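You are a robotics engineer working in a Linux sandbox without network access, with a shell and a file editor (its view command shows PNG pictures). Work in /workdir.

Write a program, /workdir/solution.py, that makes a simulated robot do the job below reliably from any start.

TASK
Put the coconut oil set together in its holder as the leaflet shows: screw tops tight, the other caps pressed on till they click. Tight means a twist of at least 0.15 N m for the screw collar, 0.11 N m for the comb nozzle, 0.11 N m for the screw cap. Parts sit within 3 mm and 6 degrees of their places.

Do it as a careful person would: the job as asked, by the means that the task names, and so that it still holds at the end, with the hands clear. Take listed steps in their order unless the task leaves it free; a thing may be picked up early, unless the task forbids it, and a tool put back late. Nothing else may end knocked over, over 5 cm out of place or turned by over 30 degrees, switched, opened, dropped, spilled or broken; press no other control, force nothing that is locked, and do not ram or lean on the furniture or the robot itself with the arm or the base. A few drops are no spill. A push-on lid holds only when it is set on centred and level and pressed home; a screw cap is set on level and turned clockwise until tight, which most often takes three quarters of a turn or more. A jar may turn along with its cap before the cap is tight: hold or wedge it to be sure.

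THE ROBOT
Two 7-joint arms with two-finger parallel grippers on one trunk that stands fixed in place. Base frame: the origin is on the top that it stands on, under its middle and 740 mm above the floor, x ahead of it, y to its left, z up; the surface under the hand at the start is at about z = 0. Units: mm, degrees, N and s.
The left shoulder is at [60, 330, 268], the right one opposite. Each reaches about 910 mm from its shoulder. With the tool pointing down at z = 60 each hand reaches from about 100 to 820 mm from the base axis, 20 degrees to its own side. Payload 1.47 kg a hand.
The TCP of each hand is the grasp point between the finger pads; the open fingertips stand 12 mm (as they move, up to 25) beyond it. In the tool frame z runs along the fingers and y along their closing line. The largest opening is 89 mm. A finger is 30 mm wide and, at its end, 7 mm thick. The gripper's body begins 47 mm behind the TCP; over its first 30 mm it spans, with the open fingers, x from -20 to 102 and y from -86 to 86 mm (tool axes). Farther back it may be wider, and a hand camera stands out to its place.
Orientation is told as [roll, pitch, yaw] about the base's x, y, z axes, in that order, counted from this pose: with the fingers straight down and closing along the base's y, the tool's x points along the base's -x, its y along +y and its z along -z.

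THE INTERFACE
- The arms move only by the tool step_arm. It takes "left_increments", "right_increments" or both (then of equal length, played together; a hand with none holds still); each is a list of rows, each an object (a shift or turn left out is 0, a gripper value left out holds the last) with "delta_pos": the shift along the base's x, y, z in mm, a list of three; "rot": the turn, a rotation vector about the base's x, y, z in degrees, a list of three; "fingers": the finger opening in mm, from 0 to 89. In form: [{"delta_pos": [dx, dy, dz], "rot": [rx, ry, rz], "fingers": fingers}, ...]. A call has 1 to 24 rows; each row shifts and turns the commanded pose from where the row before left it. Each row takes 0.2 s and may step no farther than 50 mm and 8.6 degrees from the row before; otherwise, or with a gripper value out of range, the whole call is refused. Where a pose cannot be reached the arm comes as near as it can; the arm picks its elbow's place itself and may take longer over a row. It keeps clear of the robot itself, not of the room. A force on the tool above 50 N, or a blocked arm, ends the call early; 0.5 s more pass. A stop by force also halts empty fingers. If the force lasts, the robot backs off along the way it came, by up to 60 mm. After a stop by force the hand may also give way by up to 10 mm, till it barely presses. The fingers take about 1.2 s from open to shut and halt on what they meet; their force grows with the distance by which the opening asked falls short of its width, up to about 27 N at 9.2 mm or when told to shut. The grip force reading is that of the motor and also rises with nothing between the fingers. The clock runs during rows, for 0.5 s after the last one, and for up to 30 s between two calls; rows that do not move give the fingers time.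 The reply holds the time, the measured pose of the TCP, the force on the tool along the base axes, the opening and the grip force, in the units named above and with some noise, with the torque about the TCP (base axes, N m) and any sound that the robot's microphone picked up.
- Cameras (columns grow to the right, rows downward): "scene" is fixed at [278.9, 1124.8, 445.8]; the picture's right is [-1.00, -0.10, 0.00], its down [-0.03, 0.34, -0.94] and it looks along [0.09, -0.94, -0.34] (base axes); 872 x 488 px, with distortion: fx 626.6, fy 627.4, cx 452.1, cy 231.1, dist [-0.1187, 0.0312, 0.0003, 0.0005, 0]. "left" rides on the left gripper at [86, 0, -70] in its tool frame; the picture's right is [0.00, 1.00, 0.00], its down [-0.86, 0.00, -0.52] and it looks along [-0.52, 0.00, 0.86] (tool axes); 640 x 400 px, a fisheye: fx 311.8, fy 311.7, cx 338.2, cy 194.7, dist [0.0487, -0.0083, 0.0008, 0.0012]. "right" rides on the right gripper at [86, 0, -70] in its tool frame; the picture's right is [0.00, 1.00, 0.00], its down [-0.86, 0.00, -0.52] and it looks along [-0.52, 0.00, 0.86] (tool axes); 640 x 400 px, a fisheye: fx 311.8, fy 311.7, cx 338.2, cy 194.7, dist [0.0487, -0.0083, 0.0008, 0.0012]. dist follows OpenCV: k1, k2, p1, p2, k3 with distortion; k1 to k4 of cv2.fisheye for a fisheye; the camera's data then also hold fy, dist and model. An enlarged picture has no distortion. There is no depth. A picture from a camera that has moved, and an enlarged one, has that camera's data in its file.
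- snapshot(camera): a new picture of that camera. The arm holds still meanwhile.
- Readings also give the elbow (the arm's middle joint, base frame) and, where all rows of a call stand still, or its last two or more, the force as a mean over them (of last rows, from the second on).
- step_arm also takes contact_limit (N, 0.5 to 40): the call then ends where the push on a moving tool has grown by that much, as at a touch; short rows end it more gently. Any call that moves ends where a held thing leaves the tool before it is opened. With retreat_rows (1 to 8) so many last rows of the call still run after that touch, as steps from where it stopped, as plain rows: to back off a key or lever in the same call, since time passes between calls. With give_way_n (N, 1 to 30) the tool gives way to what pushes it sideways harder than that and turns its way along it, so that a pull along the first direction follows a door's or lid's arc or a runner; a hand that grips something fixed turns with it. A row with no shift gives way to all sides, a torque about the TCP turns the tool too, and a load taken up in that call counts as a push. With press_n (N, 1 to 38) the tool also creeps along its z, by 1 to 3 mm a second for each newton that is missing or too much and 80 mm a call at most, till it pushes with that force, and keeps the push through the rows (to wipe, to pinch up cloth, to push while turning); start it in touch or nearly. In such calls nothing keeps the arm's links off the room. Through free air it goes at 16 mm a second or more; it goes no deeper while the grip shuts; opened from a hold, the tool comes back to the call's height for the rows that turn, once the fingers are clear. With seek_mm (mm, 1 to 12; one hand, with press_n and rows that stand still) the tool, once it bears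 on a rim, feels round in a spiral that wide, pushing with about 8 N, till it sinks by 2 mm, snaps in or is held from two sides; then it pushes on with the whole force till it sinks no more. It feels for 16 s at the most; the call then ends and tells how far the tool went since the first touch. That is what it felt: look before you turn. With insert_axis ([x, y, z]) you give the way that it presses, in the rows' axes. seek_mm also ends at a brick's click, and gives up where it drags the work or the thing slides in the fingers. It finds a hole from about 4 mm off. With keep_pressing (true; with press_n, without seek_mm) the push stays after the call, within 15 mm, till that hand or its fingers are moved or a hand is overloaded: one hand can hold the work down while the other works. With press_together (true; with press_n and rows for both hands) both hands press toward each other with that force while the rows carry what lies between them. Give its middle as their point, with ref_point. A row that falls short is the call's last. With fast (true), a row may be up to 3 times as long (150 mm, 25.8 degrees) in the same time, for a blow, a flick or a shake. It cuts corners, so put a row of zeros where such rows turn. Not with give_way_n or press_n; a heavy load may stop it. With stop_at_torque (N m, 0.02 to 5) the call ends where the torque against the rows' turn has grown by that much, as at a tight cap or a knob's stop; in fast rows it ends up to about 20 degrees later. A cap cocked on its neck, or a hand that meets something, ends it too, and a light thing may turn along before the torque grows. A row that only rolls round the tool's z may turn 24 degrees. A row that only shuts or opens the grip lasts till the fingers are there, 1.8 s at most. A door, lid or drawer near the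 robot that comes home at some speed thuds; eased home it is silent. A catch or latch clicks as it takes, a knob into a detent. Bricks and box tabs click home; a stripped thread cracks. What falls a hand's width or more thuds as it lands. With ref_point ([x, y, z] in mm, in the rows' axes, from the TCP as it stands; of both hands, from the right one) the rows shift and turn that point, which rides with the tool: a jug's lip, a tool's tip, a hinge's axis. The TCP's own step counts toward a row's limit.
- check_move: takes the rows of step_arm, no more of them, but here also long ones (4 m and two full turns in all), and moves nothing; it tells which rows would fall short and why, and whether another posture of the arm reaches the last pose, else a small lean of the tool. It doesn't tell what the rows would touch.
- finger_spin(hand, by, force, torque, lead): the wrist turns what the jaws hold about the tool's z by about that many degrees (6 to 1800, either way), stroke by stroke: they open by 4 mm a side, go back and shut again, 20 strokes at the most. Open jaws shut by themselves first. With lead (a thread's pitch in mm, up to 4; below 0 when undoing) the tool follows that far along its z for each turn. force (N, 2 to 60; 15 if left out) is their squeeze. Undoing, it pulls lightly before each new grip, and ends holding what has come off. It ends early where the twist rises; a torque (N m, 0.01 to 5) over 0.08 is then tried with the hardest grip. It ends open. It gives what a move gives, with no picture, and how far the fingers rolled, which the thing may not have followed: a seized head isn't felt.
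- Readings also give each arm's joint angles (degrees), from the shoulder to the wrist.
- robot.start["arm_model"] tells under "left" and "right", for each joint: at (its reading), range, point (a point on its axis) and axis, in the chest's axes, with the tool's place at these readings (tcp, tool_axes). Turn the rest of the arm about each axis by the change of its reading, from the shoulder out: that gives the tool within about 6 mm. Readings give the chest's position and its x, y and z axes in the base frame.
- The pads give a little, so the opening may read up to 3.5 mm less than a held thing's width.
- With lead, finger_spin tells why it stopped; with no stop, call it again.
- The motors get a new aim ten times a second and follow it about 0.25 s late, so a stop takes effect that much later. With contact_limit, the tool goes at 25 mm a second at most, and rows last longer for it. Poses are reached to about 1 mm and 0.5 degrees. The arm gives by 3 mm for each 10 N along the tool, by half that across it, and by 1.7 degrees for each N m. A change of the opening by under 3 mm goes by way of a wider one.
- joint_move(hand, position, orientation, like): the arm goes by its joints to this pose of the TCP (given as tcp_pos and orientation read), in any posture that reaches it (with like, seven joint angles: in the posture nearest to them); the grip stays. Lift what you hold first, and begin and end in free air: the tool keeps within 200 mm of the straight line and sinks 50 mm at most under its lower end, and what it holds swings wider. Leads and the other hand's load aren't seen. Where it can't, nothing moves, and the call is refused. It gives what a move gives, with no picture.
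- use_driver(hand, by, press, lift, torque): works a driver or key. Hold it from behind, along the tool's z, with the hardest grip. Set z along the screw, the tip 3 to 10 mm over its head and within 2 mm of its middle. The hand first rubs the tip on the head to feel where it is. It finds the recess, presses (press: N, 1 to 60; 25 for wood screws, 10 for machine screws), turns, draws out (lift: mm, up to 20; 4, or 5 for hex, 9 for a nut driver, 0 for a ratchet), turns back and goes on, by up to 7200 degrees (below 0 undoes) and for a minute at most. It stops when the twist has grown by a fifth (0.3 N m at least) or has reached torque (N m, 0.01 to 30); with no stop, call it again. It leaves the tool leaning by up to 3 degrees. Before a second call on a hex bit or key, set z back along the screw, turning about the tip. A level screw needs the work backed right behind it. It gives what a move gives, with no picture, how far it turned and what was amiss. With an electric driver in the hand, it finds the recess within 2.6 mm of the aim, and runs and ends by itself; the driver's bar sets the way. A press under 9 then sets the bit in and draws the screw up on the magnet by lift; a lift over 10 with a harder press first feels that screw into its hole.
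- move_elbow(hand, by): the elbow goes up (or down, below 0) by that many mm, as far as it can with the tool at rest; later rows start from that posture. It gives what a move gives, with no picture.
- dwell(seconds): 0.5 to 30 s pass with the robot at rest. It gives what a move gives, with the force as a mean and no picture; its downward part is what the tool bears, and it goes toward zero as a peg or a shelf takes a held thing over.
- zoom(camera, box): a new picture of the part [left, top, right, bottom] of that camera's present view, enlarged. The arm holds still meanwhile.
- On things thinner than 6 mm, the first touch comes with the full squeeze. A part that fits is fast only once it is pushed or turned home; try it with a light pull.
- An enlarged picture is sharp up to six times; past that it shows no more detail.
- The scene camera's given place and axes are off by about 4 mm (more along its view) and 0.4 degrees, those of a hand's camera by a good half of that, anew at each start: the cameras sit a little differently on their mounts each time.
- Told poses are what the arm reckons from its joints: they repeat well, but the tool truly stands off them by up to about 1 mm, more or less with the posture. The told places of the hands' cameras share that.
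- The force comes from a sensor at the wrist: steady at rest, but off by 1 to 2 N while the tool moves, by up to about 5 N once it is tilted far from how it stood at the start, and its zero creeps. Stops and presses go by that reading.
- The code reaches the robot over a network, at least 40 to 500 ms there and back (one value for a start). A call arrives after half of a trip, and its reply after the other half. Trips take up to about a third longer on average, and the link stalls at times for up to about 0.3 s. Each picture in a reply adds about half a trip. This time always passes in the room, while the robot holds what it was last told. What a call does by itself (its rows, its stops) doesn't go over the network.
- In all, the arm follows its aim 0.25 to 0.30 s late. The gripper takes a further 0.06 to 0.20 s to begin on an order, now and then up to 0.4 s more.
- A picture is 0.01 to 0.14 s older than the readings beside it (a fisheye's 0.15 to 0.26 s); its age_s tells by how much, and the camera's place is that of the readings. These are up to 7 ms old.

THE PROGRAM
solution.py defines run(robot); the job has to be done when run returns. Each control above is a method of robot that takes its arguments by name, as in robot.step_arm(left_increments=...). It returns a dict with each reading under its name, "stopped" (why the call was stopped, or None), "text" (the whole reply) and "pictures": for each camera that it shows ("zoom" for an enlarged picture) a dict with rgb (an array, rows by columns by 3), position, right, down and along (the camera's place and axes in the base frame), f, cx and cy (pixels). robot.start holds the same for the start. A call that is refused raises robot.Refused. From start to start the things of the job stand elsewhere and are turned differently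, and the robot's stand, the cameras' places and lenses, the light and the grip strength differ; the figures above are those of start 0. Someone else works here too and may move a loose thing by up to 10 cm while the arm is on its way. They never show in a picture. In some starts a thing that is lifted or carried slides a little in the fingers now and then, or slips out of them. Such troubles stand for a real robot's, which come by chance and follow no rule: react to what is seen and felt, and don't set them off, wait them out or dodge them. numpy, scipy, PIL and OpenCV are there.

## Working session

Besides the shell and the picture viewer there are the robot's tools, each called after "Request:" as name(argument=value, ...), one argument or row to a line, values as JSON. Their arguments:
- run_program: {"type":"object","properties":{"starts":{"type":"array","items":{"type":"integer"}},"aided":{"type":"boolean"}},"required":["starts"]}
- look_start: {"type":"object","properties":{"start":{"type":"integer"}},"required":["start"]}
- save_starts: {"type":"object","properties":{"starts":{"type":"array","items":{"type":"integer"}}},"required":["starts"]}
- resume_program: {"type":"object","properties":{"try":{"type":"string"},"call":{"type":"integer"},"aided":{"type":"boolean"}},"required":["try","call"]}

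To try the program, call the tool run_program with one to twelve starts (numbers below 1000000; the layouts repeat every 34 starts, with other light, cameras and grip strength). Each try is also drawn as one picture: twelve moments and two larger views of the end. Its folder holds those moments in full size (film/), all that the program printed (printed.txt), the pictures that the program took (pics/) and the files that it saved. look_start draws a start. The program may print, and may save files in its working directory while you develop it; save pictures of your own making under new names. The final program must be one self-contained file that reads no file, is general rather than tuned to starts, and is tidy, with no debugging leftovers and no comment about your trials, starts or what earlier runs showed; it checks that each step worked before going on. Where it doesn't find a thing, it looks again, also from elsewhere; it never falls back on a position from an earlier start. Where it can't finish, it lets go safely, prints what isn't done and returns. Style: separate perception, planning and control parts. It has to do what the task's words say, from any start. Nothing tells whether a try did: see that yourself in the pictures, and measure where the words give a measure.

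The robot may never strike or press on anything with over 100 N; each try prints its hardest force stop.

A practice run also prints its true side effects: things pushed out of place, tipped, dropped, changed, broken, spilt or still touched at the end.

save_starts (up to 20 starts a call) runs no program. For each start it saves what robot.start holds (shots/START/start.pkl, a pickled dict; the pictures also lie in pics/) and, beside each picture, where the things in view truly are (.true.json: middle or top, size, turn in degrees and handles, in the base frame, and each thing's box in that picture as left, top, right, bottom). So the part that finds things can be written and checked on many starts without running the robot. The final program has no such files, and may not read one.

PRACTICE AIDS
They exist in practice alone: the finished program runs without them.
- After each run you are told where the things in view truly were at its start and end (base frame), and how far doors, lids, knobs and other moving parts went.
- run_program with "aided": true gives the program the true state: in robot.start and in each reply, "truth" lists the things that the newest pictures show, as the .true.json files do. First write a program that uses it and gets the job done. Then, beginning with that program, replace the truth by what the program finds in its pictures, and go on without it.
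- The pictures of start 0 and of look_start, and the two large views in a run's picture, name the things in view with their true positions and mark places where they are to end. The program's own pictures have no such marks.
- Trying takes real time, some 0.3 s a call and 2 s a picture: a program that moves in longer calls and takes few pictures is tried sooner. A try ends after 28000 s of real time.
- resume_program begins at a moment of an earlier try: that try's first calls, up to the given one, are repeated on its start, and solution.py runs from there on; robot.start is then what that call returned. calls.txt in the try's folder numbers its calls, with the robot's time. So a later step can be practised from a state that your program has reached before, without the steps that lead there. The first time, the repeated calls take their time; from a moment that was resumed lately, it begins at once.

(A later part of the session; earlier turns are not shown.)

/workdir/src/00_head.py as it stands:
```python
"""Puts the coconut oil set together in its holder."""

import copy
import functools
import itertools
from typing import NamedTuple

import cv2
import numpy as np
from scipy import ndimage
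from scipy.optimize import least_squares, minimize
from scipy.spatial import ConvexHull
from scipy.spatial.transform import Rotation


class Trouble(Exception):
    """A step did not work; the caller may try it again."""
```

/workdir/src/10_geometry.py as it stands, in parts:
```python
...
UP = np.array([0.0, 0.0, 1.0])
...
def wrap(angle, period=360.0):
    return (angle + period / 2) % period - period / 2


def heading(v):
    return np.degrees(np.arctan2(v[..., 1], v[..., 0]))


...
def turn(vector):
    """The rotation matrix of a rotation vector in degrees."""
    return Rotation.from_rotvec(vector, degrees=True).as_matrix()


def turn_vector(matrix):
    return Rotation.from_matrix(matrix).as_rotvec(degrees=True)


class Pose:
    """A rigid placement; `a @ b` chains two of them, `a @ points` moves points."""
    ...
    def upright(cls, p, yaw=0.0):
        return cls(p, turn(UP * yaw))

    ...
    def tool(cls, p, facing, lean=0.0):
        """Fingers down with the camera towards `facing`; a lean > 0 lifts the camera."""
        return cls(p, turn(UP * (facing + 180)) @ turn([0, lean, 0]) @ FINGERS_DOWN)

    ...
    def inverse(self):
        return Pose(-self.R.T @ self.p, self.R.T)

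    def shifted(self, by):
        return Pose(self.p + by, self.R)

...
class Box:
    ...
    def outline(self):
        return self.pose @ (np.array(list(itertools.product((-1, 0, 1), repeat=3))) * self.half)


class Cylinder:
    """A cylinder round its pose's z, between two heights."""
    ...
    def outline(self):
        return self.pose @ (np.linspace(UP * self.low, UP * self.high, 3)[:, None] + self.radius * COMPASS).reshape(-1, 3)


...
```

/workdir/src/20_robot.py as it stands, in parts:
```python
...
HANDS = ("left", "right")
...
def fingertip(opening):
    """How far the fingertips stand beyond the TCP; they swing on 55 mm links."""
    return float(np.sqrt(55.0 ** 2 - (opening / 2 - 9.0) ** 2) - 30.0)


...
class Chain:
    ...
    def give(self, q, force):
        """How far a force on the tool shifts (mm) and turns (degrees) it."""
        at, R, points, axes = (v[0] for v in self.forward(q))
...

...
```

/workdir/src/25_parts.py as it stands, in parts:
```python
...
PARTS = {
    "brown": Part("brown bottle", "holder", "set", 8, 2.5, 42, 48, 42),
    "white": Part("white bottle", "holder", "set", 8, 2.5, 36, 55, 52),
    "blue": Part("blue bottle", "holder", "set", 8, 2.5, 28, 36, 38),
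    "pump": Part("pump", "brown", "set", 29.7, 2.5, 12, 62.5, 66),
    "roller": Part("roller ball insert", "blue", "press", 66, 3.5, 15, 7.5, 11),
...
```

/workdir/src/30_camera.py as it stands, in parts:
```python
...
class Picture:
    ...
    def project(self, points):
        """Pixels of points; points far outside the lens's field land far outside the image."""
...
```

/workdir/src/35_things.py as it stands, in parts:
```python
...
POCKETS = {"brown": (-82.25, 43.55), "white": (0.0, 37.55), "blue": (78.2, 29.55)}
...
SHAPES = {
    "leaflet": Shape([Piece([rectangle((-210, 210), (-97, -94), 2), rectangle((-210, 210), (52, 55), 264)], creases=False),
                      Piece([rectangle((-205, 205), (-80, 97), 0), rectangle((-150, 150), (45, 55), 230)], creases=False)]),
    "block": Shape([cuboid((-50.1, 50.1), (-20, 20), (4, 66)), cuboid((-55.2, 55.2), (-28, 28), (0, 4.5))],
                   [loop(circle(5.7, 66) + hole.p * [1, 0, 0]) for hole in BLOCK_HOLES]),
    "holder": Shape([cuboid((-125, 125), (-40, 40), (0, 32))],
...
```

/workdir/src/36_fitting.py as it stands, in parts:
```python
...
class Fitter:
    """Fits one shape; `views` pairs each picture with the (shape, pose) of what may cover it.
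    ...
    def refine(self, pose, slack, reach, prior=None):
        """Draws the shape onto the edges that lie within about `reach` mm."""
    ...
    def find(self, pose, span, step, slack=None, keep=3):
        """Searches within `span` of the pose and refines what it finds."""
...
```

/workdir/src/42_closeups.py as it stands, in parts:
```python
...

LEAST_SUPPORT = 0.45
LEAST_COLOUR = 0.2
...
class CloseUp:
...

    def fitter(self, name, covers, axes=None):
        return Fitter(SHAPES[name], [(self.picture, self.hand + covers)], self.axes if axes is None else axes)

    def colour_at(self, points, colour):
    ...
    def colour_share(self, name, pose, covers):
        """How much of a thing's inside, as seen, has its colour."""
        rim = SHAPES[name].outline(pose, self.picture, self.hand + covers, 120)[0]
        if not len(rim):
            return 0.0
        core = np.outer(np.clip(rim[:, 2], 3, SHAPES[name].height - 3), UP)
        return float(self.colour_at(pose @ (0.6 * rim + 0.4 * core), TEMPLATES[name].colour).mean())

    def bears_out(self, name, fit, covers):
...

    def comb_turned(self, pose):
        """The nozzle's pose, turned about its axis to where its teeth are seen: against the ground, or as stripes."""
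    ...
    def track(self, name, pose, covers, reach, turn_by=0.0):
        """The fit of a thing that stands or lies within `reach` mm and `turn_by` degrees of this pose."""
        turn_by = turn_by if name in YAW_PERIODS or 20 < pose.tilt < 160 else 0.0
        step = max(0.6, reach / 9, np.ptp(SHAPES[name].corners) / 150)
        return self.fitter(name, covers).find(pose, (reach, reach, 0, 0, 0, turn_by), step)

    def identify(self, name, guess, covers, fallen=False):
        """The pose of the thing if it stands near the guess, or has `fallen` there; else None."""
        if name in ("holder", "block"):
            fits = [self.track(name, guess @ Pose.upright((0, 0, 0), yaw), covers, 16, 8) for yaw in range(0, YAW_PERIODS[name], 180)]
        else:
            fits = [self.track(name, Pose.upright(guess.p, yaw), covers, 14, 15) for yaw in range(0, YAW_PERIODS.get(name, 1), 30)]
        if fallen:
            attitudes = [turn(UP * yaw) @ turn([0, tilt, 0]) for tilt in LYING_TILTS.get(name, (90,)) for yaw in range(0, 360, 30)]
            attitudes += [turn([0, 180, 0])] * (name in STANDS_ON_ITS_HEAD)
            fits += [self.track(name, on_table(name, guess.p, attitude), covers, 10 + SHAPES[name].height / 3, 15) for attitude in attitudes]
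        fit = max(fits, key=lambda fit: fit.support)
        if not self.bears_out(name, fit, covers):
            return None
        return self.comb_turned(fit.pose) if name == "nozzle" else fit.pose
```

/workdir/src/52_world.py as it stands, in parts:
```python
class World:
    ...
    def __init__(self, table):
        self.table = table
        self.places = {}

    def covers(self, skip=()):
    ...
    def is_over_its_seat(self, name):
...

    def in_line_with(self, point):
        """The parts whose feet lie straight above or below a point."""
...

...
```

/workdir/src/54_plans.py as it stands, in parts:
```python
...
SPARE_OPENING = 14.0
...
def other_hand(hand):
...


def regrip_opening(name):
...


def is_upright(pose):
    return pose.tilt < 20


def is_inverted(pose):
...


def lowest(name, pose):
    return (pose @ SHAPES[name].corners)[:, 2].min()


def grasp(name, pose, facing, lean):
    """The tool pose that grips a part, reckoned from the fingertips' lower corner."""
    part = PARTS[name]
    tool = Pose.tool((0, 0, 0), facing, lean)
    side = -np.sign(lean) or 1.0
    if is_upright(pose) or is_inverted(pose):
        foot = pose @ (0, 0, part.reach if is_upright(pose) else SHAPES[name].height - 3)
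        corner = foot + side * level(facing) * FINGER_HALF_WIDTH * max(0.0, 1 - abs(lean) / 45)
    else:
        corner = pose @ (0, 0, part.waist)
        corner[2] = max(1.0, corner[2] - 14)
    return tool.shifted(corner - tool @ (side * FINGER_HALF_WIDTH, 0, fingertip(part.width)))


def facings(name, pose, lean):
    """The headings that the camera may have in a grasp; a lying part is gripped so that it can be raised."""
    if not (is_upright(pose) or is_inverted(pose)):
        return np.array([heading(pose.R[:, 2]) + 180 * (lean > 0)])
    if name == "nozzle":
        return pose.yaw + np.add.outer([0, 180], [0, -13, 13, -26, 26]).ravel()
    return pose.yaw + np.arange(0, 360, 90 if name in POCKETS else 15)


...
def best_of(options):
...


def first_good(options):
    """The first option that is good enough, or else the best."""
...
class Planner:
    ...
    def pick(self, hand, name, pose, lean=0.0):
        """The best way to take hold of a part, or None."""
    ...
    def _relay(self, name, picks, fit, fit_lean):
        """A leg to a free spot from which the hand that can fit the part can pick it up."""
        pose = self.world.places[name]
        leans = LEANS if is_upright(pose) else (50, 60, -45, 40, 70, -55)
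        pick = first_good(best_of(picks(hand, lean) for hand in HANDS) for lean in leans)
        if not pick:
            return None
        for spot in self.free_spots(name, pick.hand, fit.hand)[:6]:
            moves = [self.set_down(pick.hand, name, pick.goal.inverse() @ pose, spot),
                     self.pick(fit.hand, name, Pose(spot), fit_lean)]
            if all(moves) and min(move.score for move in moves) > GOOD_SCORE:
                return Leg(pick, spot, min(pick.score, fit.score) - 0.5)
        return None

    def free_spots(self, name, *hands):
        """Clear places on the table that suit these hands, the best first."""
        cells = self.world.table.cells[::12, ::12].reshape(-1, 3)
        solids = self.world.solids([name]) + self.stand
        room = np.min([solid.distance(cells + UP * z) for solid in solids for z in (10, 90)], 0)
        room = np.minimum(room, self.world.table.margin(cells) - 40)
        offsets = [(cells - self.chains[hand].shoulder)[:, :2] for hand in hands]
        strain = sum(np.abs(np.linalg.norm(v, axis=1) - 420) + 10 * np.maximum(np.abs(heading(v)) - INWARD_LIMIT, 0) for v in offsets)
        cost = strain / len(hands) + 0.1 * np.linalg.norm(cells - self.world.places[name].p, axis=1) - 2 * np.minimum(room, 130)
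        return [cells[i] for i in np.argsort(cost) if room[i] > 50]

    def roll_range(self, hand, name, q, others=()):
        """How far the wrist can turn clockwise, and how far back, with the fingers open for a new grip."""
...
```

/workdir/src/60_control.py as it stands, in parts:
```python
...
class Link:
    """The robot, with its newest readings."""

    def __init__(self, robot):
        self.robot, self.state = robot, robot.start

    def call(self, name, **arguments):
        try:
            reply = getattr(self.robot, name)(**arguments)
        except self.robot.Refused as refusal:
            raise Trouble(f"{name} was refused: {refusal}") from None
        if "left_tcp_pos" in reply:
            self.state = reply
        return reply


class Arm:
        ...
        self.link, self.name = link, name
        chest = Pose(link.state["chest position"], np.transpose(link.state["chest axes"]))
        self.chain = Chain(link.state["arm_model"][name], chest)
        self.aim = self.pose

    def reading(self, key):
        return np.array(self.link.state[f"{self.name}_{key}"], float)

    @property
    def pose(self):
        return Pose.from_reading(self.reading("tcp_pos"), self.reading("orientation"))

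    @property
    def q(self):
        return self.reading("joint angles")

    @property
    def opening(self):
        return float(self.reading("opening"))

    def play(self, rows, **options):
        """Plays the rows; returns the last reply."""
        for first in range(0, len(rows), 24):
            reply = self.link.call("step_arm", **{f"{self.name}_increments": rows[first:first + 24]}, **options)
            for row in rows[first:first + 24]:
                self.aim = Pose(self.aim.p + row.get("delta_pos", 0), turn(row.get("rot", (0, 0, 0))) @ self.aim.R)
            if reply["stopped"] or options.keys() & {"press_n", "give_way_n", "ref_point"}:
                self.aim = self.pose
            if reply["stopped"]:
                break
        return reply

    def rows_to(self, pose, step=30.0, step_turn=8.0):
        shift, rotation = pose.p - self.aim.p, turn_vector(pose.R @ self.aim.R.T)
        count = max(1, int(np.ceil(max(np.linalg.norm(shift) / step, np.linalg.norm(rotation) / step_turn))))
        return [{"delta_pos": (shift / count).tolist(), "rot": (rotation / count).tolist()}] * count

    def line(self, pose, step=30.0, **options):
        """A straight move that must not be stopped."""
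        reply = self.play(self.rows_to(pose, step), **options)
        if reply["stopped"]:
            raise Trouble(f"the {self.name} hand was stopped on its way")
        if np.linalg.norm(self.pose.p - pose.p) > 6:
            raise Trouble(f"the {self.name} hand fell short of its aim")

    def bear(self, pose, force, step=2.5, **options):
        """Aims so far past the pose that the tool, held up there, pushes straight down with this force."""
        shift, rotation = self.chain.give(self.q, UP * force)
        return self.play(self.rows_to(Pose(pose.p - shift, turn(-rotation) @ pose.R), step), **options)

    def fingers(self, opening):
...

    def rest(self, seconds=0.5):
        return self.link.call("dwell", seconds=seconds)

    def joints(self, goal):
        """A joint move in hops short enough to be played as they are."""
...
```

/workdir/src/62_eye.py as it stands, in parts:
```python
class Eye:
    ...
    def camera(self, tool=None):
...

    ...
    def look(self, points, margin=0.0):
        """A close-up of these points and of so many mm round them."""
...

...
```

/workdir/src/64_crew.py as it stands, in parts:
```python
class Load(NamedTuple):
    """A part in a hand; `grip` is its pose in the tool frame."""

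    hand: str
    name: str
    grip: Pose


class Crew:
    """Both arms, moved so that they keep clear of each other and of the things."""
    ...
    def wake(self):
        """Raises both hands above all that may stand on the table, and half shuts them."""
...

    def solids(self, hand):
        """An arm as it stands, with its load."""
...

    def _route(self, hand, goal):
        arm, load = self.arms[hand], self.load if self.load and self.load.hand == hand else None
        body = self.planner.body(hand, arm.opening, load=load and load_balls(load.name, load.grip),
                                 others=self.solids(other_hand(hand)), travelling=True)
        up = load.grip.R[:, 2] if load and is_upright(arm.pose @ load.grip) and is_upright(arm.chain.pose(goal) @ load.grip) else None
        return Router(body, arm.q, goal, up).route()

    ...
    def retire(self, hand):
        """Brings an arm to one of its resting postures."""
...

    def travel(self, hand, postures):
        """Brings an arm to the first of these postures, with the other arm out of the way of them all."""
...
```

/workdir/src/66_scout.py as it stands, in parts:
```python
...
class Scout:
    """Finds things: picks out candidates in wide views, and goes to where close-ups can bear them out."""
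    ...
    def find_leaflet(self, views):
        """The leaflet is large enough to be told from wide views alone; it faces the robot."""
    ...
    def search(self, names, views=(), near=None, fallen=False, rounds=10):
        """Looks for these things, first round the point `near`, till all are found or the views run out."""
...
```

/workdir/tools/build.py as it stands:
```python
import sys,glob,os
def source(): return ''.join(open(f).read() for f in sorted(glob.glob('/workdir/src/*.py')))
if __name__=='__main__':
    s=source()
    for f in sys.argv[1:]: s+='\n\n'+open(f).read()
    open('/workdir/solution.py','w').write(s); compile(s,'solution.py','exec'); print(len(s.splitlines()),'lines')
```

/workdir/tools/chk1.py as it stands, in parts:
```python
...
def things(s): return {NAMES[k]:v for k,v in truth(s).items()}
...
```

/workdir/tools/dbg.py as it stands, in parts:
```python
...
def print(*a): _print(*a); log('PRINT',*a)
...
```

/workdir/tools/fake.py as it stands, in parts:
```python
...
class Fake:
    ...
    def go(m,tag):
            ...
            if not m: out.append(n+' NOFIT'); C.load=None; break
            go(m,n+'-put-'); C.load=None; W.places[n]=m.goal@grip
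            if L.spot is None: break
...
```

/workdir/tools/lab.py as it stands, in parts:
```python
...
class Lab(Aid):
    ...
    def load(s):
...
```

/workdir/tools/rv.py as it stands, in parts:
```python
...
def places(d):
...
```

```bash
cd /workdir && python3 - <<'E'
def sub(p,a,b,n=1):
    s=open(p).read(); assert a in s,(p,a); open(p,'w').write(s.replace(a,b) if n==0 else s.replace(a,b,n))
# link: sounds; arm: settle, withdraw, roll
sub('src/60_control.py','''    """The robot, with its newest readings."""

    def __init__(self, robot):
        self.robot, self.state = robot, robot.start
''','''    """The robot, with its newest readings and a count of the clicks that it has heard."""

    def __init__(self, robot):
        self.robot, self.state, self.clicks = robot, robot.start, 0
''')
sub('src/60_control.py','''            self.state = reply
''','''            self.state = reply
        self.clicks += any(sound in str(reply.get("heard")) for sound in ("snap", "click"))
''')
sub('src/60_control.py','''    def play(self''','''    @property
    def twist(self):
        return float(self.reading("wrist_torque")[2])

    def play(self''')
sub('src/60_control.py','''    def rows_to(self, pose, step=30.0, step_turn=8.0):
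        shift, rotation = pose.p - self.aim.p, turn_vector(pose.R @ self.aim.R.T)
        count = max(1, int(np.ceil(max(np.linalg.norm(shift) / step, np.linalg.norm(rotation) / step_turn))))
        return [{"delta_pos": (shift / count).tolist(), "rot": (rotation / count).tolist()}] * count

    def line(self, pose, step=30.0, **options):
        """A straight move that must not be stopped."""
        reply = self.play(self.rows_to(pose, step), **options)
        if reply["stopped"]:
            raise Trouble(f"the {self.name} hand was stopped on its way")
        if np.linalg.norm(self.pose.p - pose.p) > 6:
            raise Trouble(f"the {self.name} hand fell short of its aim")
''','''    def rows_to(self, *poses, step=30.0, start=None):
        """The rows that lead through these poses."""
        rows = []
        for a, b in itertools.pairwise((start or self.aim, *poses)):
            shift, rotation = b.p - a.p, turn_vector(b.R @ a.R.T)
            count = int(np.ceil(max(np.linalg.norm(shift) / step, np.linalg.norm(rotation) / 8, 0.001)))
            rows += [{"delta_pos": (shift / count).tolist(), "rot": (rotation / count).tolist()}] * count
        return rows

    def line(self, *poses, step=30.0, **options):
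        """Straight moves that must not be stopped; they end at rest."""
        if self.play(self.rows_to(*poses, step=step) + [{}], **options)["stopped"]:
            raise Trouble(f"the {self.name} hand was stopped on its way")
        if np.linalg.norm(self.pose.p - poses[-1].p) > 6:
            raise Trouble(f"the {self.name} hand fell short of its aim")

    def roll(self, angle, step=24.0, pitch=0.0, **options):
        """Turns the tool clockwise, as seen from above, and follows a thread of this pitch."""
        count = int(np.ceil(abs(angle) / step))
        return self.play([{"rot": [0, 0, -angle / count], "delta_pos": [0, 0, -pitch * angle / count / 360]}] * count, **options)
''')
sub('src/60_control.py','''    def bear(self, pose, force, step=2.5, **options):
        """Aims so far past the pose that the tool, held up there, pushes straight down with this force."""
        shift, rotation = self.chain.give(self.q, UP * force)
        return self.play(self.rows_to(Pose(pose.p - shift, turn(-rotation) @ pose.R), step), **options)
''','''    def bear(self, pose, force):
        """Aims so far past the pose, at the height that it has now, that the tool pushes straight down with this force."""
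        shift, rotation = self.chain.give(self.q, UP * force)
        return self.play(self.rows_to(Pose(np.r_[pose.p[:2], self.pose.p[2]] - shift, turn(-rotation) @ pose.R), step=2.5))
''')
sub('src/60_control.py','''    def rest(self, seconds=0.5):
        return self.link.call("dwell", seconds=seconds)

''','')
sub('src/64_crew.py','''    def _route(self''','''    def check_load(self):
        """Notes it if the load has left the fingers."""
        if self.load and not grips(self.load.name, self.arms[self.load.hand].opening):
            self.world.lose(self.load.name, self.arms[self.load.hand].pose.p)
            self.load = None

    def _route(self''')
sub('src/54_plans.py','''def is_upright(pose):''','''def grips(name, opening):
    return -4.0 < opening - PARTS[name].width < 2.0


def is_upright(pose):''')
sub('src/52_world.py','''        self.places = {}
''','''        self.places, self.lost_near = {}, {}
''')
s=open('src/52_world.py').read()+'''
    def lose(self, name, near):
        """Notes that a thing is not where it was thought to be."""
        self.places.pop(name, None)
        self.lost_near[name] = near
'''
open('src/52_world.py','w').write(s)
# close-ups: only the covers that matter
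sub('src/42_closeups.py','''    def fitter(self, name, covers, axes=None):
        return Fitter(SHAPES[name], [(self.picture, self.hand + covers)], self.axes if axes is None else axes)
''','''    def in_view(self, covers):
        """The hand, and those of the covers that may be in the picture."""
        spans = [self.picture.project(pose @ shape.corners[::3]) for shape, pose in covers]
        size = self.picture.width, self.picture.height
        return self.hand + [cover for cover, span in zip(covers, spans) if (span.max(0) > -30).all() and (span.min(0) - 30 < size).all()]

    def fitter(self, name, covers, axes=None):
        return Fitter(SHAPES[name], [(self.picture, self.in_view(covers))], self.axes if axes is None else axes)
''')
sub('src/42_closeups.py','self.picture, self.hand + covers, 120)','self.picture, self.in_view(covers), 120)')
sub('src/42_closeups.py','''        return self.fitter(name, covers).find(pose, (reach, reach, 0, 0, 0, turn_by), step)
''','''        fitter, span = self.fitter(name, covers), (reach, reach, 0, 0, 0, turn_by)
        fit = fitter.find(pose, span, step)
        if name == "nozzle" and fit.support > LEAST_SUPPORT / 2:
            fit = fitter.refine(self.comb_turned(fit.pose), span, step)
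        return fit
''')
sub('src/42_closeups.py','''        if not self.bears_out(name, fit, covers):
            return None
        return self.comb_turned(fit.pose) if name == "nozzle" else fit.pose
''','''        return fit.pose if self.bears_out(name, fit, covers) else None
''')
sub('src/42_closeups.py','LEAST_SUPPORT = 0.45','LEAST_SUPPORT = 0.42')
E
cat > src/70_skills.py <<'E'


PITCH = 3.0
PRESS_FORCES = (8.0, 11.5, 15.0)
TRIAL_OFFSETS = np.array([(0, 0, 0), (0, 0, 0), (0.8, 0, 0), (-0.8, 0, 0), (0, 0.8, 0), (0, -0.8, 0)])


class Skills:
    """The steps that bring a part from where it is to its seat; each raises Trouble if it does not work."""

    def __init__(self, crew):
        self.crew, self.world, self.planner = crew, crew.world, crew.planner
        self.misses = dict.fromkeys(PARTS, 0)

    def take(self, name, move):
        """Picks a part up."""
        self.crew.arms[move.hand].fingers(PARTS[name].width + SPARE_OPENING)
        with self._hovering(move) as arm:
            self._grip(arm, name, move)
        if not self.crew.load:
            raise Trouble("it slipped out of the fingers")

    def set_down(self, spots):
        """Puts the load on the table, at the first of these spots that will do."""
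        hand, name, grip = self.crew.load
        move = first_good(self.planner.set_down(hand, name, grip, spot) for spot in spots)
        if not move:
            raise Trouble("there is no way to set it down")
        with self._hovering(move) as arm:
            self._lower(arm, move.goal, 12, 4)
            self._release(arm)
        pose = self.world.places[name]
        self.world.places[name] = Pose.upright(pose.p * [1, 1, 0], pose.yaw) if is_upright(pose) else pose

    def fit(self, move):
        """Brings the load to its seat and makes it fast."""
        with self._hovering(move) as arm:
            spot = self._take_aim(arm)
            self._bring_home(arm, move, spot)

    def fasten_again(self, name, move):
        """Takes hold of a part that is on its seat but not known to be fast, and makes it so."""
        self.crew.arms[move.hand].fingers(PARTS[name].width + SPARE_OPENING)
        with self._hovering(move) as arm:
            self._grip(arm, name, move)
            self._bring_home(arm, move, self.world.seat(name).p)

    @contextlib.contextmanager
    def _hovering(self, move):
        """Brings a hand to a move's hover and afterwards, whatever happens, back up."""
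        arm = self.crew.arms[move.hand]
        self.crew.travel(move.hand, move.postures)
        try:
            arm.line(move.hover)
            yield arm
        finally:
            for _ in range(2):
                out = self._back_out(arm, move)
                if not arm.play(arm.rows_to(out, out.shifted(move.high.p - move.hover.p), step=25))["stopped"]:
                    break
            self.crew.check_load()

    @staticmethod
    def _back_out(arm, move):
        """The pose at the hover's height that the tool gets to by the way that it came."""
        way = move.hover.p - move.goal.p
        return arm.aim.shifted(way * max(move.hover.p[2] - arm.aim.p[2], 0) / way[2])

    def _look_at(self, arm, things, covers, margin):
        """A close-up of what can be seen of these (name, pose)."""
        eye = self.crew.eyes[arm.name]
        seen = [pose @ SHAPES[name].outline(pose, eye.camera(), covers, 60)[0] for name, pose in things]
        return eye.look(np.vstack(seen + [things[0][1] @ SHAPES[things[0][0]].corners[-1:]]), margin)

    def _grip(self, arm, name, move):
        """From the hover: finds the part anew, goes down to it and shuts the fingers on it."""
        old, covers = self.world.places[name], self.world.covers([name])
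        view = self._look_at(arm, [(name, old)], covers, 12)
        fit = view.track(name, old, covers, 8, 8)
        if not view.bears_out(name, fit, covers):
            self.world.lose(name, old.p)
            raise Trouble("it is not where it was")
        self.world.places[name], middle = fit.pose, old @ (0, 0, PARTS[name].waist)
        shift, turned = fit.pose @ (0, 0, PARTS[name].waist) - middle, turn_vector(fit.pose.R @ old.R.T)[2]
        if name == "nozzle" and is_upright(old):
            askew, turned = abs(wrap(fit.pose.yaw - move.goal.yaw, 180)) > 31, 0.0
        else:
            askew = abs(turned) > 8
        if askew or np.linalg.norm(shift) > 6:
            raise Trouble("it stands otherwise than it seemed from afar")
        hover, goal = (pose.turned(UP * turned, middle).shifted(shift) for pose in (move.hover, move.goal))
        arm.line(hover, goal, step=15, contact_limit=8)
        arm.fingers(0)
        if not grips(name, arm.opening):
            arm.fingers(PARTS[name].width + SPARE_OPENING)
            raise Trouble("the fingers did not get it")
        grip = arm.pose.inverse() @ self.world.places.pop(name)
        self.crew.load = Load(arm.name, name, centred(name, grip))

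    def _release(self, arm):
        _, name, grip = self.crew.load
        arm.bear(arm.pose, 0)
        self.world.places[name], self.crew.load = arm.pose @ grip, None
        arm.fingers(PARTS[name].width + SPARE_OPENING - 2)

    def _take_aim(self, arm):
        """Measures the load and what it goes onto in one picture; returns where the load's foot has to go."""
        world, (hand, name, grip) = self.world, self.crew.load
        onto, held, seat = PARTS[name].onto, arm.pose @ grip, world.seat(name)
        mouth_at = world.top([onto])
        ring = Cylinder(Pose(seat.p * [1, 1, 0]), PARTS[name].width / 2 + 9, mouth_at - 15, mouth_at + 3).outline()
        view = self.crew.eyes[hand].look(np.vstack([held @ SHAPES[name].corners, ring]), 4)
        fit = view.in_hand(name, held)
        if fit.support < LEAST_SUPPORT or np.linalg.norm(fit.pose.p - held.p) > 1.5:
            self.crew.load = Load(hand, name, arm.pose.inverse() @ view.slid(name, held).pose, False)
            raise Trouble("it has slid in the fingers")
        self.crew.load = Load(hand, name, arm.pose.inverse() @ fit.pose)
        covers = [(SHAPES[name], fit.pose)]
        target = view.track(onto, world.places[onto], world.covers([onto]) + covers, 5, 2)
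        if target.support < LEAST_SUPPORT:
            raise Trouble(f"its place is not where it was")
        world.move(onto, target.pose)
        if name != "collar":
            return world.seat(name).p
        pump = view.track("pump", world.places["pump"], world.covers(["pump"]) + covers, 2)
        share = (0.5, 0.0, 1.0)[self.misses[name] % 3] * (pump.support > LEAST_SUPPORT)
        return world.seat(name).p + share * (pump.pose.p - target.pose.p) * [1, 1, 0]

    @staticmethod
    def _lower(arm, goal, slow_from, limit):
        """Goes down to a little past the goal, or till the tool meets something; tells whether it did."""
        slow = Pose(np.r_[goal.p[:2], min(goal.p[2] + slow_from, arm.aim.p[2])], goal.R)
        rows = arm.rows_to(Pose(np.r_[goal.p[:2], arm.aim.p[2]], goal.R), slow, step=4)
        return bool(arm.play(rows + arm.rows_to(goal.shifted(-UP * 3), step=2, start=slow), contact_limit=limit)["stopped"])

    def _height(self, arm):
        """How far the load is over its seat."""
        _, name, grip, _ = self.crew.load
        return (arm.pose @ grip).p[2] - self.world.seat(name).p[2]

    def _bring_home(self, arm, move, spot):
        """Lowers the load onto its seat, makes it fast, lets go of it and looks at it."""
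        hand, name, grip, _ = self.crew.load
        part, clicks = PARTS[name], self.crew.link.clicks
        goal = self._insert(arm, spot)
        try:
            if part.how == "press":
                self._press(arm, goal, clicks)
            elif part.how == "screw":
                self._screw(arm, goal)
        finally:
            self._release(arm)
        if part.how == "press" and self.crew.link.clicks == clicks:
            self._press_from_above(arm, name)
        arm.line(self._back_out(arm, move))
        self._inspect(arm, name)

    def _insert(self, arm, spot):
        """Lowers the load till it bears on its seat, not on a rim; returns the tool pose that has it home."""
        _, name, grip, _ = self.crew.load
        part, yaw = PARTS[name], (arm.pose @ grip).yaw
        if name in POCKETS:
            yaw += wrap(self.world.places["holder"].yaw - yaw, 90)
        offset = turn(UP * arm.pose.yaw) @ TRIAL_OFFSETS[self.misses[name] % len(TRIAL_OFFSETS)]
        goal = Pose.upright(spot + offset, yaw) @ grip.inverse()
        entry = self.world.top(self.world.in_line_with(spot) + [part.onto]) - spot[2] + 3
        if self._height(arm) > entry:
            arm.line(goal.shifted(UP * self._height(arm)), goal.shifted(UP * entry), step=10)
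            goal = goal.shifted(0.7 * (goal.p - arm.pose.p) * [1, 1, 0])
        for _ in range(2):
            self._lower(arm, goal, part.travel + 8, 5 if name in POCKETS else 3)
            if self._height(arm) < part.travel:
                return goal
        if name in POCKETS or self.misses[name] > 1:
            arm.play([{}] * 3, press_n=10, seek_mm=3)
            if self._height(arm) < part.travel:
                return arm.pose
        self.misses[name] += 1
        raise Trouble("it came down on a rim")

    def _press(self, arm, goal, clicks):
        """Presses the load home by the grip, as hard as that bears."""
        for force in PRESS_FORCES:
            if self.crew.link.clicks == clicks:
                arm.bear(goal, force)

    def _press_from_above(self, arm, name):
        """Presses on a part's top with the shut fingers till it clicks."""
        clicks, top = self.crew.link.clicks, self.world.seat(name) @ (0, 0, SHAPES[name].height)
        goal = Pose(top - arm.aim.R[:, 2] * fingertip(0), arm.aim.R)
        above = goal.shifted(UP * 14)
        arm.line(arm.aim.shifted(UP * (above.p[2] - arm.aim.p[2])), above)
        arm.fingers(0)
        self._lower(arm, goal, 10, 4)
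        for force in (12, 18, 25):
            if self.crew.link.clicks == clicks:
                arm.bear(goal, force)
        arm.line(above)
        arm.fingers(PARTS[name].width + SPARE_OPENING)

    def _screw(self, arm, goal):
        """Turns the load clockwise, stroke by stroke, till it is tight."""
        hand, name, _, _ = self.crew.load
        part, idle = PARTS[name], arm.twist
        for _ in range(10):
            ahead, back = self.planner.roll_range(hand, name, arm.q, self.crew.solids(other_hand(hand)))
            if ahead < 60 and back > 24:
                ahead += self._regrip(arm, goal, back)
            if ahead < 24:
                raise Trouble("the wrist has no room to turn it")
            height = self._height(arm)
            arm.bear(Pose(goal.p, arm.aim.R), 4 if height > 3.5 else 1)
            reply = arm.roll(min(ahead - 6, 300), 24 if height > 3.5 else 14, PITCH, stop_at_torque=0.08)
            if reply["stopped"] and self._tighten(arm, goal, idle + 1.7 * part.twist) - idle > 1.25 * part.twist:
                if self._height(arm) < 3:
                    return
                self._regrip(arm, goal, -90)
                arm.roll(-90, 12, PITCH)
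        raise Trouble("it does not get tight")

    def _regrip(self, arm, goal, back):
        """Takes a new grip on the load, so many degrees further back; returns that angle."""
        hand, name, grip, _ = self.crew.load
        arm.bear(Pose(arm.pose.p, arm.aim.R), 0)
        held = Pose.upright(np.r_[self.world.seat(name).p[:2], (arm.pose @ grip).p[2]], (arm.pose @ grip).yaw)
        arm.fingers(regrip_opening(name))
        if name == "nozzle":
            back = min(back, back - wrap(arm.pose.yaw + back - held.yaw - 25, 180) % 180 * (abs(wrap(arm.pose.yaw + back - held.yaw, 180)) > 25))
        arm.play(arm.rows_to(Pose.upright(np.r_[held.p[:2], arm.aim.p[2]], arm.aim.yaw) @ Pose(R=np.diag([1, -1, -1]))))
        arm.roll(-back)
        arm.fingers(0)
        self.crew.load = Load(hand, name, arm.pose.inverse() @ held)
        return back

    def _tighten(self, arm, goal, enough):
        """Turns on in small steps till the twist is enough or no longer grows; returns the greatest twist."""
        hand, name, _, _ = self.crew.load
        ahead, back = self.planner.roll_range(hand, name, arm.q, self.crew.solids(other_hand(hand)))
        if ahead < 42 and back > 24:
            ahead += self._regrip(arm, goal, back)
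        twists = [arm.twist]
        while twists[-1] < enough and len(twists) < min(ahead / 4, 16):
            arm.roll(4)
            twists.append(arm.twist)
        arm.roll(-2)
        return max(twists)

    def _inspect(self, arm, name):
        """Makes sure by sight that a part is home."""
        seat = Pose.upright(self.world.seat(name).p, self.world.places[name].yaw)
        covers = self.world.covers([name])
        view = self._look_at(arm, [(name, seat)], covers, 10)
        fit = view.seated(name, seat, covers)
        if fit.support < 0.6 * LEAST_SUPPORT:
            self.world.lose(name, seat.p)
            raise Trouble("it is not to be seen on its seat")
        self.world.places[name] = fit.pose
        if fit.pose.p[2] > seat.p[2] + 2.6:
            raise Trouble("it stands too high")
        self.world.places[name] = seat
E
cat > src/80_job.py <<'E'


# ======================================================================================
# The job
# ======================================================================================

ATTEMPTS = 10
THINGS = ("holder", "block", "pump", "brown", "white", "blue", "nozzle", "hood", "collar", "tip", "button", "roller", "cap")


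class Job:
    """Fits the parts one after the other, in the leaflet's order."""

    def __init__(self, robot):
        self.crew = Crew(robot)
        self.world, self.planner = self.crew.world, self.crew.planner
        self.scout, self.skills = Scout(self.crew), Skills(self.crew)

    def look_round(self):
        self.scout.find_leaflet(self.crew.first_views)
        self.crew.wake()
        self.scout.search(THINGS, self.crew.first_views)

    def put_on(self, name):
        """Gets one part home; tells whether that worked."""
        for _ in range(ATTEMPTS):
            try:
                if self._advance(name):
                    return True
            except Trouble as trouble:
                print(f"{PARTS[name].title}: {trouble}")
                self.crew.check_load()
        return False

    def _advance(self, name):
        """Takes a part one leg further; tells whether it is home."""
        crew, world = self.crew, self.world
        self._find(PARTS[name].onto)
        if not crew.load:
            self._find(name)
            if world.is_over_its_seat(name):
                self.skills.fasten_again(name, needed(best_of(self.planner.pick(hand, name, world.places[name]) for hand in HANDS)))
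                return True
            leg = needed(self.planner.leg(name))
            self.skills.take(name, leg.pick)
            if leg.spot is not None:
                self.skills.set_down([leg.spot, *self.planner.free_spots(name, leg.pick.goal.p, leg.pick.hand)[:5]])
                return False
        move = crew.load.firm and self.planner.fit(crew.load.hand, name, crew.load.grip)
        if move:
            self.skills.fit(move)
        else:
            self._unload()
        return bool(move)

    def _find(self, name):
        if name not in self.world.places:
            missing = [name] + ["block"] * (name == "pump" and "block" not in self.world.places)
            self.scout.search(missing[::-1], near=self.world.lost_near.get(name), fallen=name in self.world.lost_near)
        if name not in self.world.places:
            raise Trouble(f"the {PARTS[name].title if name in PARTS else name} is not to be found")

    def _unload(self):
        hand, name, _, _ = self.crew.load
        self.skills.set_down(self.planner.free_spots(name, self.crew.arms[hand].pose.p, hand)[:6])

    def finish(self):
        """Puts down what is still held, and takes the hands away."""
        with contextlib.suppress(Trouble):
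            if self.crew.load:
                self._unload()
        for hand in HANDS:
            with contextlib.suppress(Trouble):
                self.crew.retire(hand)


def needed(plan):
    if not plan:
        raise Trouble("no arm can get at it")
    return plan


def run(robot):
    to_do = list(PARTS)
    try:
        job = Job(robot)
        job.look_round()
        while to_do and job.put_on(to_do[0]):
            to_do.pop(0)
        job.finish()
    except Trouble as trouble:
        print(trouble)
    print("Not done: " + ", ".join(PARTS[name].title for name in to_do) if to_do else "The set is put together.")
E
python3 - <<'E'
def sub(p,a,b,n=1):
    s=open(p).read(); assert a in s,(p,a); open(p,'w').write(s.replace(a,b) if n==0 else s.replace(a,b,n))
import os; os.chdir('/workdir')
sub('src/00_head.py','import copy\n','import contextlib\nimport copy\n')
sub('src/64_crew.py','''    """A part in a hand; `grip` is its pose in the tool frame."""
''','''    """A part in a hand; `grip` is its pose in the tool frame, which is only roughly known once it is not `firm`."""
''')
sub('src/64_crew.py','''    grip: Pose
''','''    grip: Pose
    firm: bool = True
''')
sub('src/70_skills.py','hand, name, grip = self.crew.load','hand, name, grip, _ = self.crew.load')
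sub('src/70_skills.py','        _, name, grip = self.crew.load','        _, name, grip, _ = self.crew.load')
sub('src/70_skills.py','world, (hand, name, grip) =','world, (hand, name, grip, _) =')
sub('src/54_plans.py','''def facings(name''','''def centred(name, grip):
    """A part's pose in the tool frame once the fingers have pushed it to their middle and turned it square."""
    if name in POCKETS:
        side = max((sign * grip.R[:, k] for k in (0, 1) for sign in (-1, 1)), key=lambda axis: axis[1])
        grip = grip.turned(np.degrees(np.cross(side, (0, 1, 0))), grip @ (0, 0, PARTS[name].waist))
    return grip.shifted([0, -(grip @ (0, 0, PARTS[name].waist))[1], 0])


def facings(name''')
sub('src/54_plans.py','''    def free_spots(self, name, *hands):
        """Clear places on the table that suit these hands, the best first."""''','''    def free_spots(self, name, near, *hands):
        """Clear places on the table that suit these hands, the best first."""''')
sub('src/54_plans.py','cells - self.world.places[name].p, axis=1)','cells - near, axis=1)')
sub('src/54_plans.py','self.free_spots(name, pick.hand, fit.hand)','self.free_spots(name, pose.p, pick.hand, fit.hand)')
sub('src/42_closeups.py','''    def identify(self''','''    def in_hand(self, name, pose):
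        """The fit of a held part that is taken not to have slid or tilted in the fingers."""
        return self.fitter(name, []).find(pose, (3, 1, 0, 0, 0, 0), 0.6, (3, 1, 0, 0, 0, name in POCKETS))

    def slid(self, name, pose):
        """The fit of a held part that may have slid or tilted between the fingers."""
        return self.fitter(name, []).find(pose, (8, 0, 10, 0, 20, 0), 1.0, (6, 1, 8, 1, 15, name in POCKETS))

    def seated(self, name, seat, covers):
        """The fit of a part that stands on its seat or somewhat higher."""
        return self.fitter(name, covers).find(seat, (0, 1, 8, 0, 0, 0), 0.6, (0.1, 1, 8, 0, 0, name in POCKETS))

    def identify(self''')
E
sed -i 's/W.places\[n\]=m.goal@grip/W.places[n]=m.goal@grip/' tools/fake.py; python3 tools/build.py tools/dbg.py
```

```text
2422 lines
```

```bash
cd /workdir && python3 - <<'E'
def sub(p,a,b,n=1):
    s=open(p).read(); assert a in s,(p,a); open(p,'w').write(s.replace(a,b) if n==0 else s.replace(a,b,n))
p='src/70_skills.py'; s=open(p).read()
a=s.index("    def _screw(self"); b=s.index("    def _inspect(self")
s=s[:a]+'''    def _screw(self, arm):
        """Turns the load clockwise, stroke by stroke, till it is tight."""
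        name, idle = self.crew.load.name, arm.twist
        for _ in range(10):
            stroke, early = self._room_to_turn(arm, 60), self._height(arm) > 3.5
            arm.bear(Pose.tool(self.world.seat(name).p, arm.aim.yaw), 4 if early else 1)
            if arm.roll(stroke, 24 if early else 14, PITCH, stop_at_torque=0.08)["stopped"]:
                if self._tighten(arm, idle + 1.7 * PARTS[name].twist) > idle + 1.25 * PARTS[name].twist:
                    return
        raise Trouble("it does not get tight")

    def _room_to_turn(self, arm, wanted):
        """How far the wrist can turn the load clockwise; takes a new grip further back if that is less than wanted."""
        hand, name, grip, _ = self.crew.load
        ahead, back = self.planner.roll_range(hand, name, arm.q, self.crew.solids(other_hand(hand)))
        if ahead >= wanted:
            return ahead
        if name == "nozzle":
            back = clear_of_comb((arm.pose @ grip).yaw - arm.pose.yaw, back)
        if ahead + back < 18:
            raise Trouble("the wrist has no room to turn it")
        if back > 0:
            arm.bear(arm.pose, 0)
            held = Pose.upright(np.r_[self.world.seat(name).p[:2], (arm.pose @ grip).p[2]], (arm.pose @ grip).yaw)
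            arm.fingers(regrip_opening(name))
            arm.play(arm.rows_to(Pose.tool(np.r_[held.p[:2], arm.aim.p[2]], arm.aim.yaw)))
            arm.roll(-back)
            arm.fingers(0)
            self.crew.load = Load(hand, name, arm.pose.inverse() @ held)
        return ahead + back

    def _tighten(self, arm, enough):
        """Turns on in small steps till the twist is enough or no longer grows; returns the greatest twist."""
        steps, twists = min(self._room_to_turn(arm, 36) / 4, 14), [arm.twist]
        while twists[-1] < enough and len(twists) <= steps:
            arm.roll(4)
            twists.append(arm.twist)
        arm.roll(-2)
        return max(twists)

'''+s[b:]
s=s.replace("self._screw(arm, goal)","self._screw(arm)")
s=s.replace('''        shift, turned = fit.pose @ (0, 0, PARTS[name].waist) - middle, turn_vector(fit.pose.R @ old.R.T)[2]
''','''        shift, turned = fit.pose @ (0, 0, PARTS[name].waist) - middle, wrap(bearing(fit.pose) - bearing(old))
''')
s=s.replace('Trouble(f"its place','Trouble("its place')
open(p,'w').write(s)
sub('src/54_plans.py','''def lowest(name, pose):''','''def is_lying(pose):
    return not (is_upright(pose) or is_inverted(pose))


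def bearing(pose):
    """How a part is turned on the table."""
    return heading(pose.R[:, 2]) if is_lying(pose) else pose.yaw


def clear_of_comb(comb, most):
    """How far back, at `most`, the fingers should turn so as not to shut on a comb that is turned by `comb` against them."""
    angles = np.arange(0, most + 1, 3.0)
    askew = np.abs(wrap(angles - comb, 180))
    return angles[np.argmax(np.where(askew < 26, angles - 2 * askew, -100))]


def lowest(name, pose):''')
sub('src/54_plans.py','''    if is_upright(pose) or is_inverted(pose):
        foot''','''    if not is_lying(pose):
        foot''')
sub('src/54_plans.py','''    if not (is_upright(pose) or is_inverted(pose)):
        return np.array([heading(pose.R[:, 2]) + 180''','''    if is_lying(pose):
        return np.array([bearing(pose) + 180''')
E
python3 tools/build.py tools/dbg.py
```

```text
2431 lines
```

Request:
run_program(
  starts=[0,14],
  aided=true,
)

```text
start 0: the program ran to its end; ended at 535 s after 279 calls; force stops 0; side effects: none; picture: runs/023_start0/film.png
truly, at the start (base frame, mm): marble bottle holder middle [350.0, 353.0, 16.0], turned -78.0 degrees; brown square bottle middle [632.0, 436.0, 44.0], turned -8.0 degrees; white square bottle middle [549.0, 400.0, 49.0], turned -24.0 degrees; blue square bottle middle [715.0, 381.0, 36.0], turned -52.0 degrees; pump middle [231.0, 40.0, 50.0], turned -135.0 degrees; screw collar middle [479.0, 229.0, 10.0], turned 60.0 degrees; pump button middle [82.0, -117.0, 8.0], turned -97.0 degrees; pump hood middle [174.0, -106.0, 17.0], turned -167.0 degrees; comb nozzle middle [239.0, 120.0, 36.0], turned -149.0 degrees; tip cap middle [523.0, 298.0, 8.0], turned 78.0 degrees; roller ball insert middle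 [456.0, 84.0, 10.0], turned -85.0 degrees; screw cap middle [328.0, 186.0, 15.0], turned 116.0 degrees; leaflet middle [528.0, -46.0, 133.0], turned -132.0 degrees
truly, at the end (base frame, mm): marble bottle holder middle [350.0, 353.0, 16.0], turned -78.0 degrees; brown square bottle middle [632.0, 436.0, 44.0], turned -8.0 degrees; white square bottle middle [549.0, 400.0, 49.0], turned -24.0 degrees; blue square bottle middle [715.0, 381.0, 36.0], turned -52.0 degrees; pump middle [231.0, 40.0, 50.0], turned -135.0 degrees; screw collar middle [479.0, 229.0, 10.0], turned 60.0 degrees; pump button middle [82.0, -117.0, 8.0], turned -97.0 degrees; pump hood middle [174.0, -106.0, 17.0], turned -167.0 degrees; comb nozzle middle [239.0, 120.0, 36.0], turned -149.0 degrees; tip cap middle [523.0, 298.0, 8.0], turned 78.0 degrees; roller ball insert middle [456.0, 84.0, 10.0], turned -85.0 degrees; screw cap middle [328.0, 186.0, 15.0], turned 116.0 degrees; leaflet middle [528.0, -46.0, 133.0], turned -132.0 degrees
brown bottle: it is not where it was
brown bottle: it is not where it was
joint_move was refused: it found no way there; nothing moved
brown bottle: the brown bottle is not to be found
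brown bottle: it is not where it was
brown bottle: the brown bottle is not to be found
brown bottle: the brown bottle is not to be found
brown bottle: the brown bottle is not to be found
brown bottle: the brown bottle is not to be found
brown bottle: it is not where it was
brown bottle: the brown bottle is not to be found
Not done: brown bottle, white bottle, blue bottle, pump, roller ball insert, screw cap, screw collar, comb nozzle, tip cap, pump button, pump hood

start 14: the program ran to its end; ended at 861 s after 553 calls; force stops 0; side effects: none; picture: runs/023_start14/film.png
truly, at the start (base frame, mm): marble bottle holder middle [321.0, -446.0, 16.0], turned 108.0 degrees; brown square bottle middle [492.0, -255.0, 44.0], turned 90.0 degrees; white square bottle middle [302.0, -43.0, 49.0], turned 60.0 degrees; blue square bottle middle [281.0, 35.0, 36.0], turned -1.0 degrees; pump middle [526.0, -335.0, 50.0], turned -45.0 degrees; screw collar middle [453.0, -143.0, 10.0], turned -32.0 degrees; pump button middle [290.0, -202.0, 8.0], turned -38.0 degrees; pump hood middle [496.0, -607.0, 17.0], turned 150.0 degrees; comb nozzle middle [217.0, -16.0, 36.0], turned 131.0 degrees; tip cap middle [342.0, -131.0, 8.0], turned -40.0 degrees; roller ball insert middle [281.0, -108.0, 10.0], turned -87.0 degrees; screw cap middle [489.0, -428.0, 15.0], turned -112.0 degrees; leaflet middle [626.0, -98.0, 133.0], turned -47.0 degrees
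truly, at the end (base frame, mm): marble bottle holder middle [321.0, -446.0, 16.0], turned 108.0 degrees; brown square bottle middle [347.0, -524.0, 52.0], turned -73.0 degrees; white square bottle middle [322.0, -446.0, 57.0], turned -73.0 degrees; blue square bottle middle [298.0, -372.0, 44.0], turned -163.0 degrees; screw collar middle [347.0, -524.0, 95.0], turned 168.0 degrees; pump hood middle [347.0, -524.0, 117.0], turned 151.0 degrees; comb nozzle middle [320.0, -443.0, 131.0], turned 118.0 degrees; tip cap middle [322.0, -446.0, 165.0], turned -91.0 degrees; screw cap middle [298.0, -372.0, 83.0], turned 0.0 degrees
the right arm finds no way
brown bottle: the brown bottle is not to be found
brown bottle: it is not where it was
brown bottle: the brown bottle is not to be found
brown bottle: the brown bottle is not to be found
brown bottle: it is not where it was
brown bottle: it is not where it was
brown bottle: it is not where it was
brown bottle: it is not where it was
screw collar: it came down on a rim
screw collar: it stands too high
pump hood: it came down on a rim
The set is put together.
```

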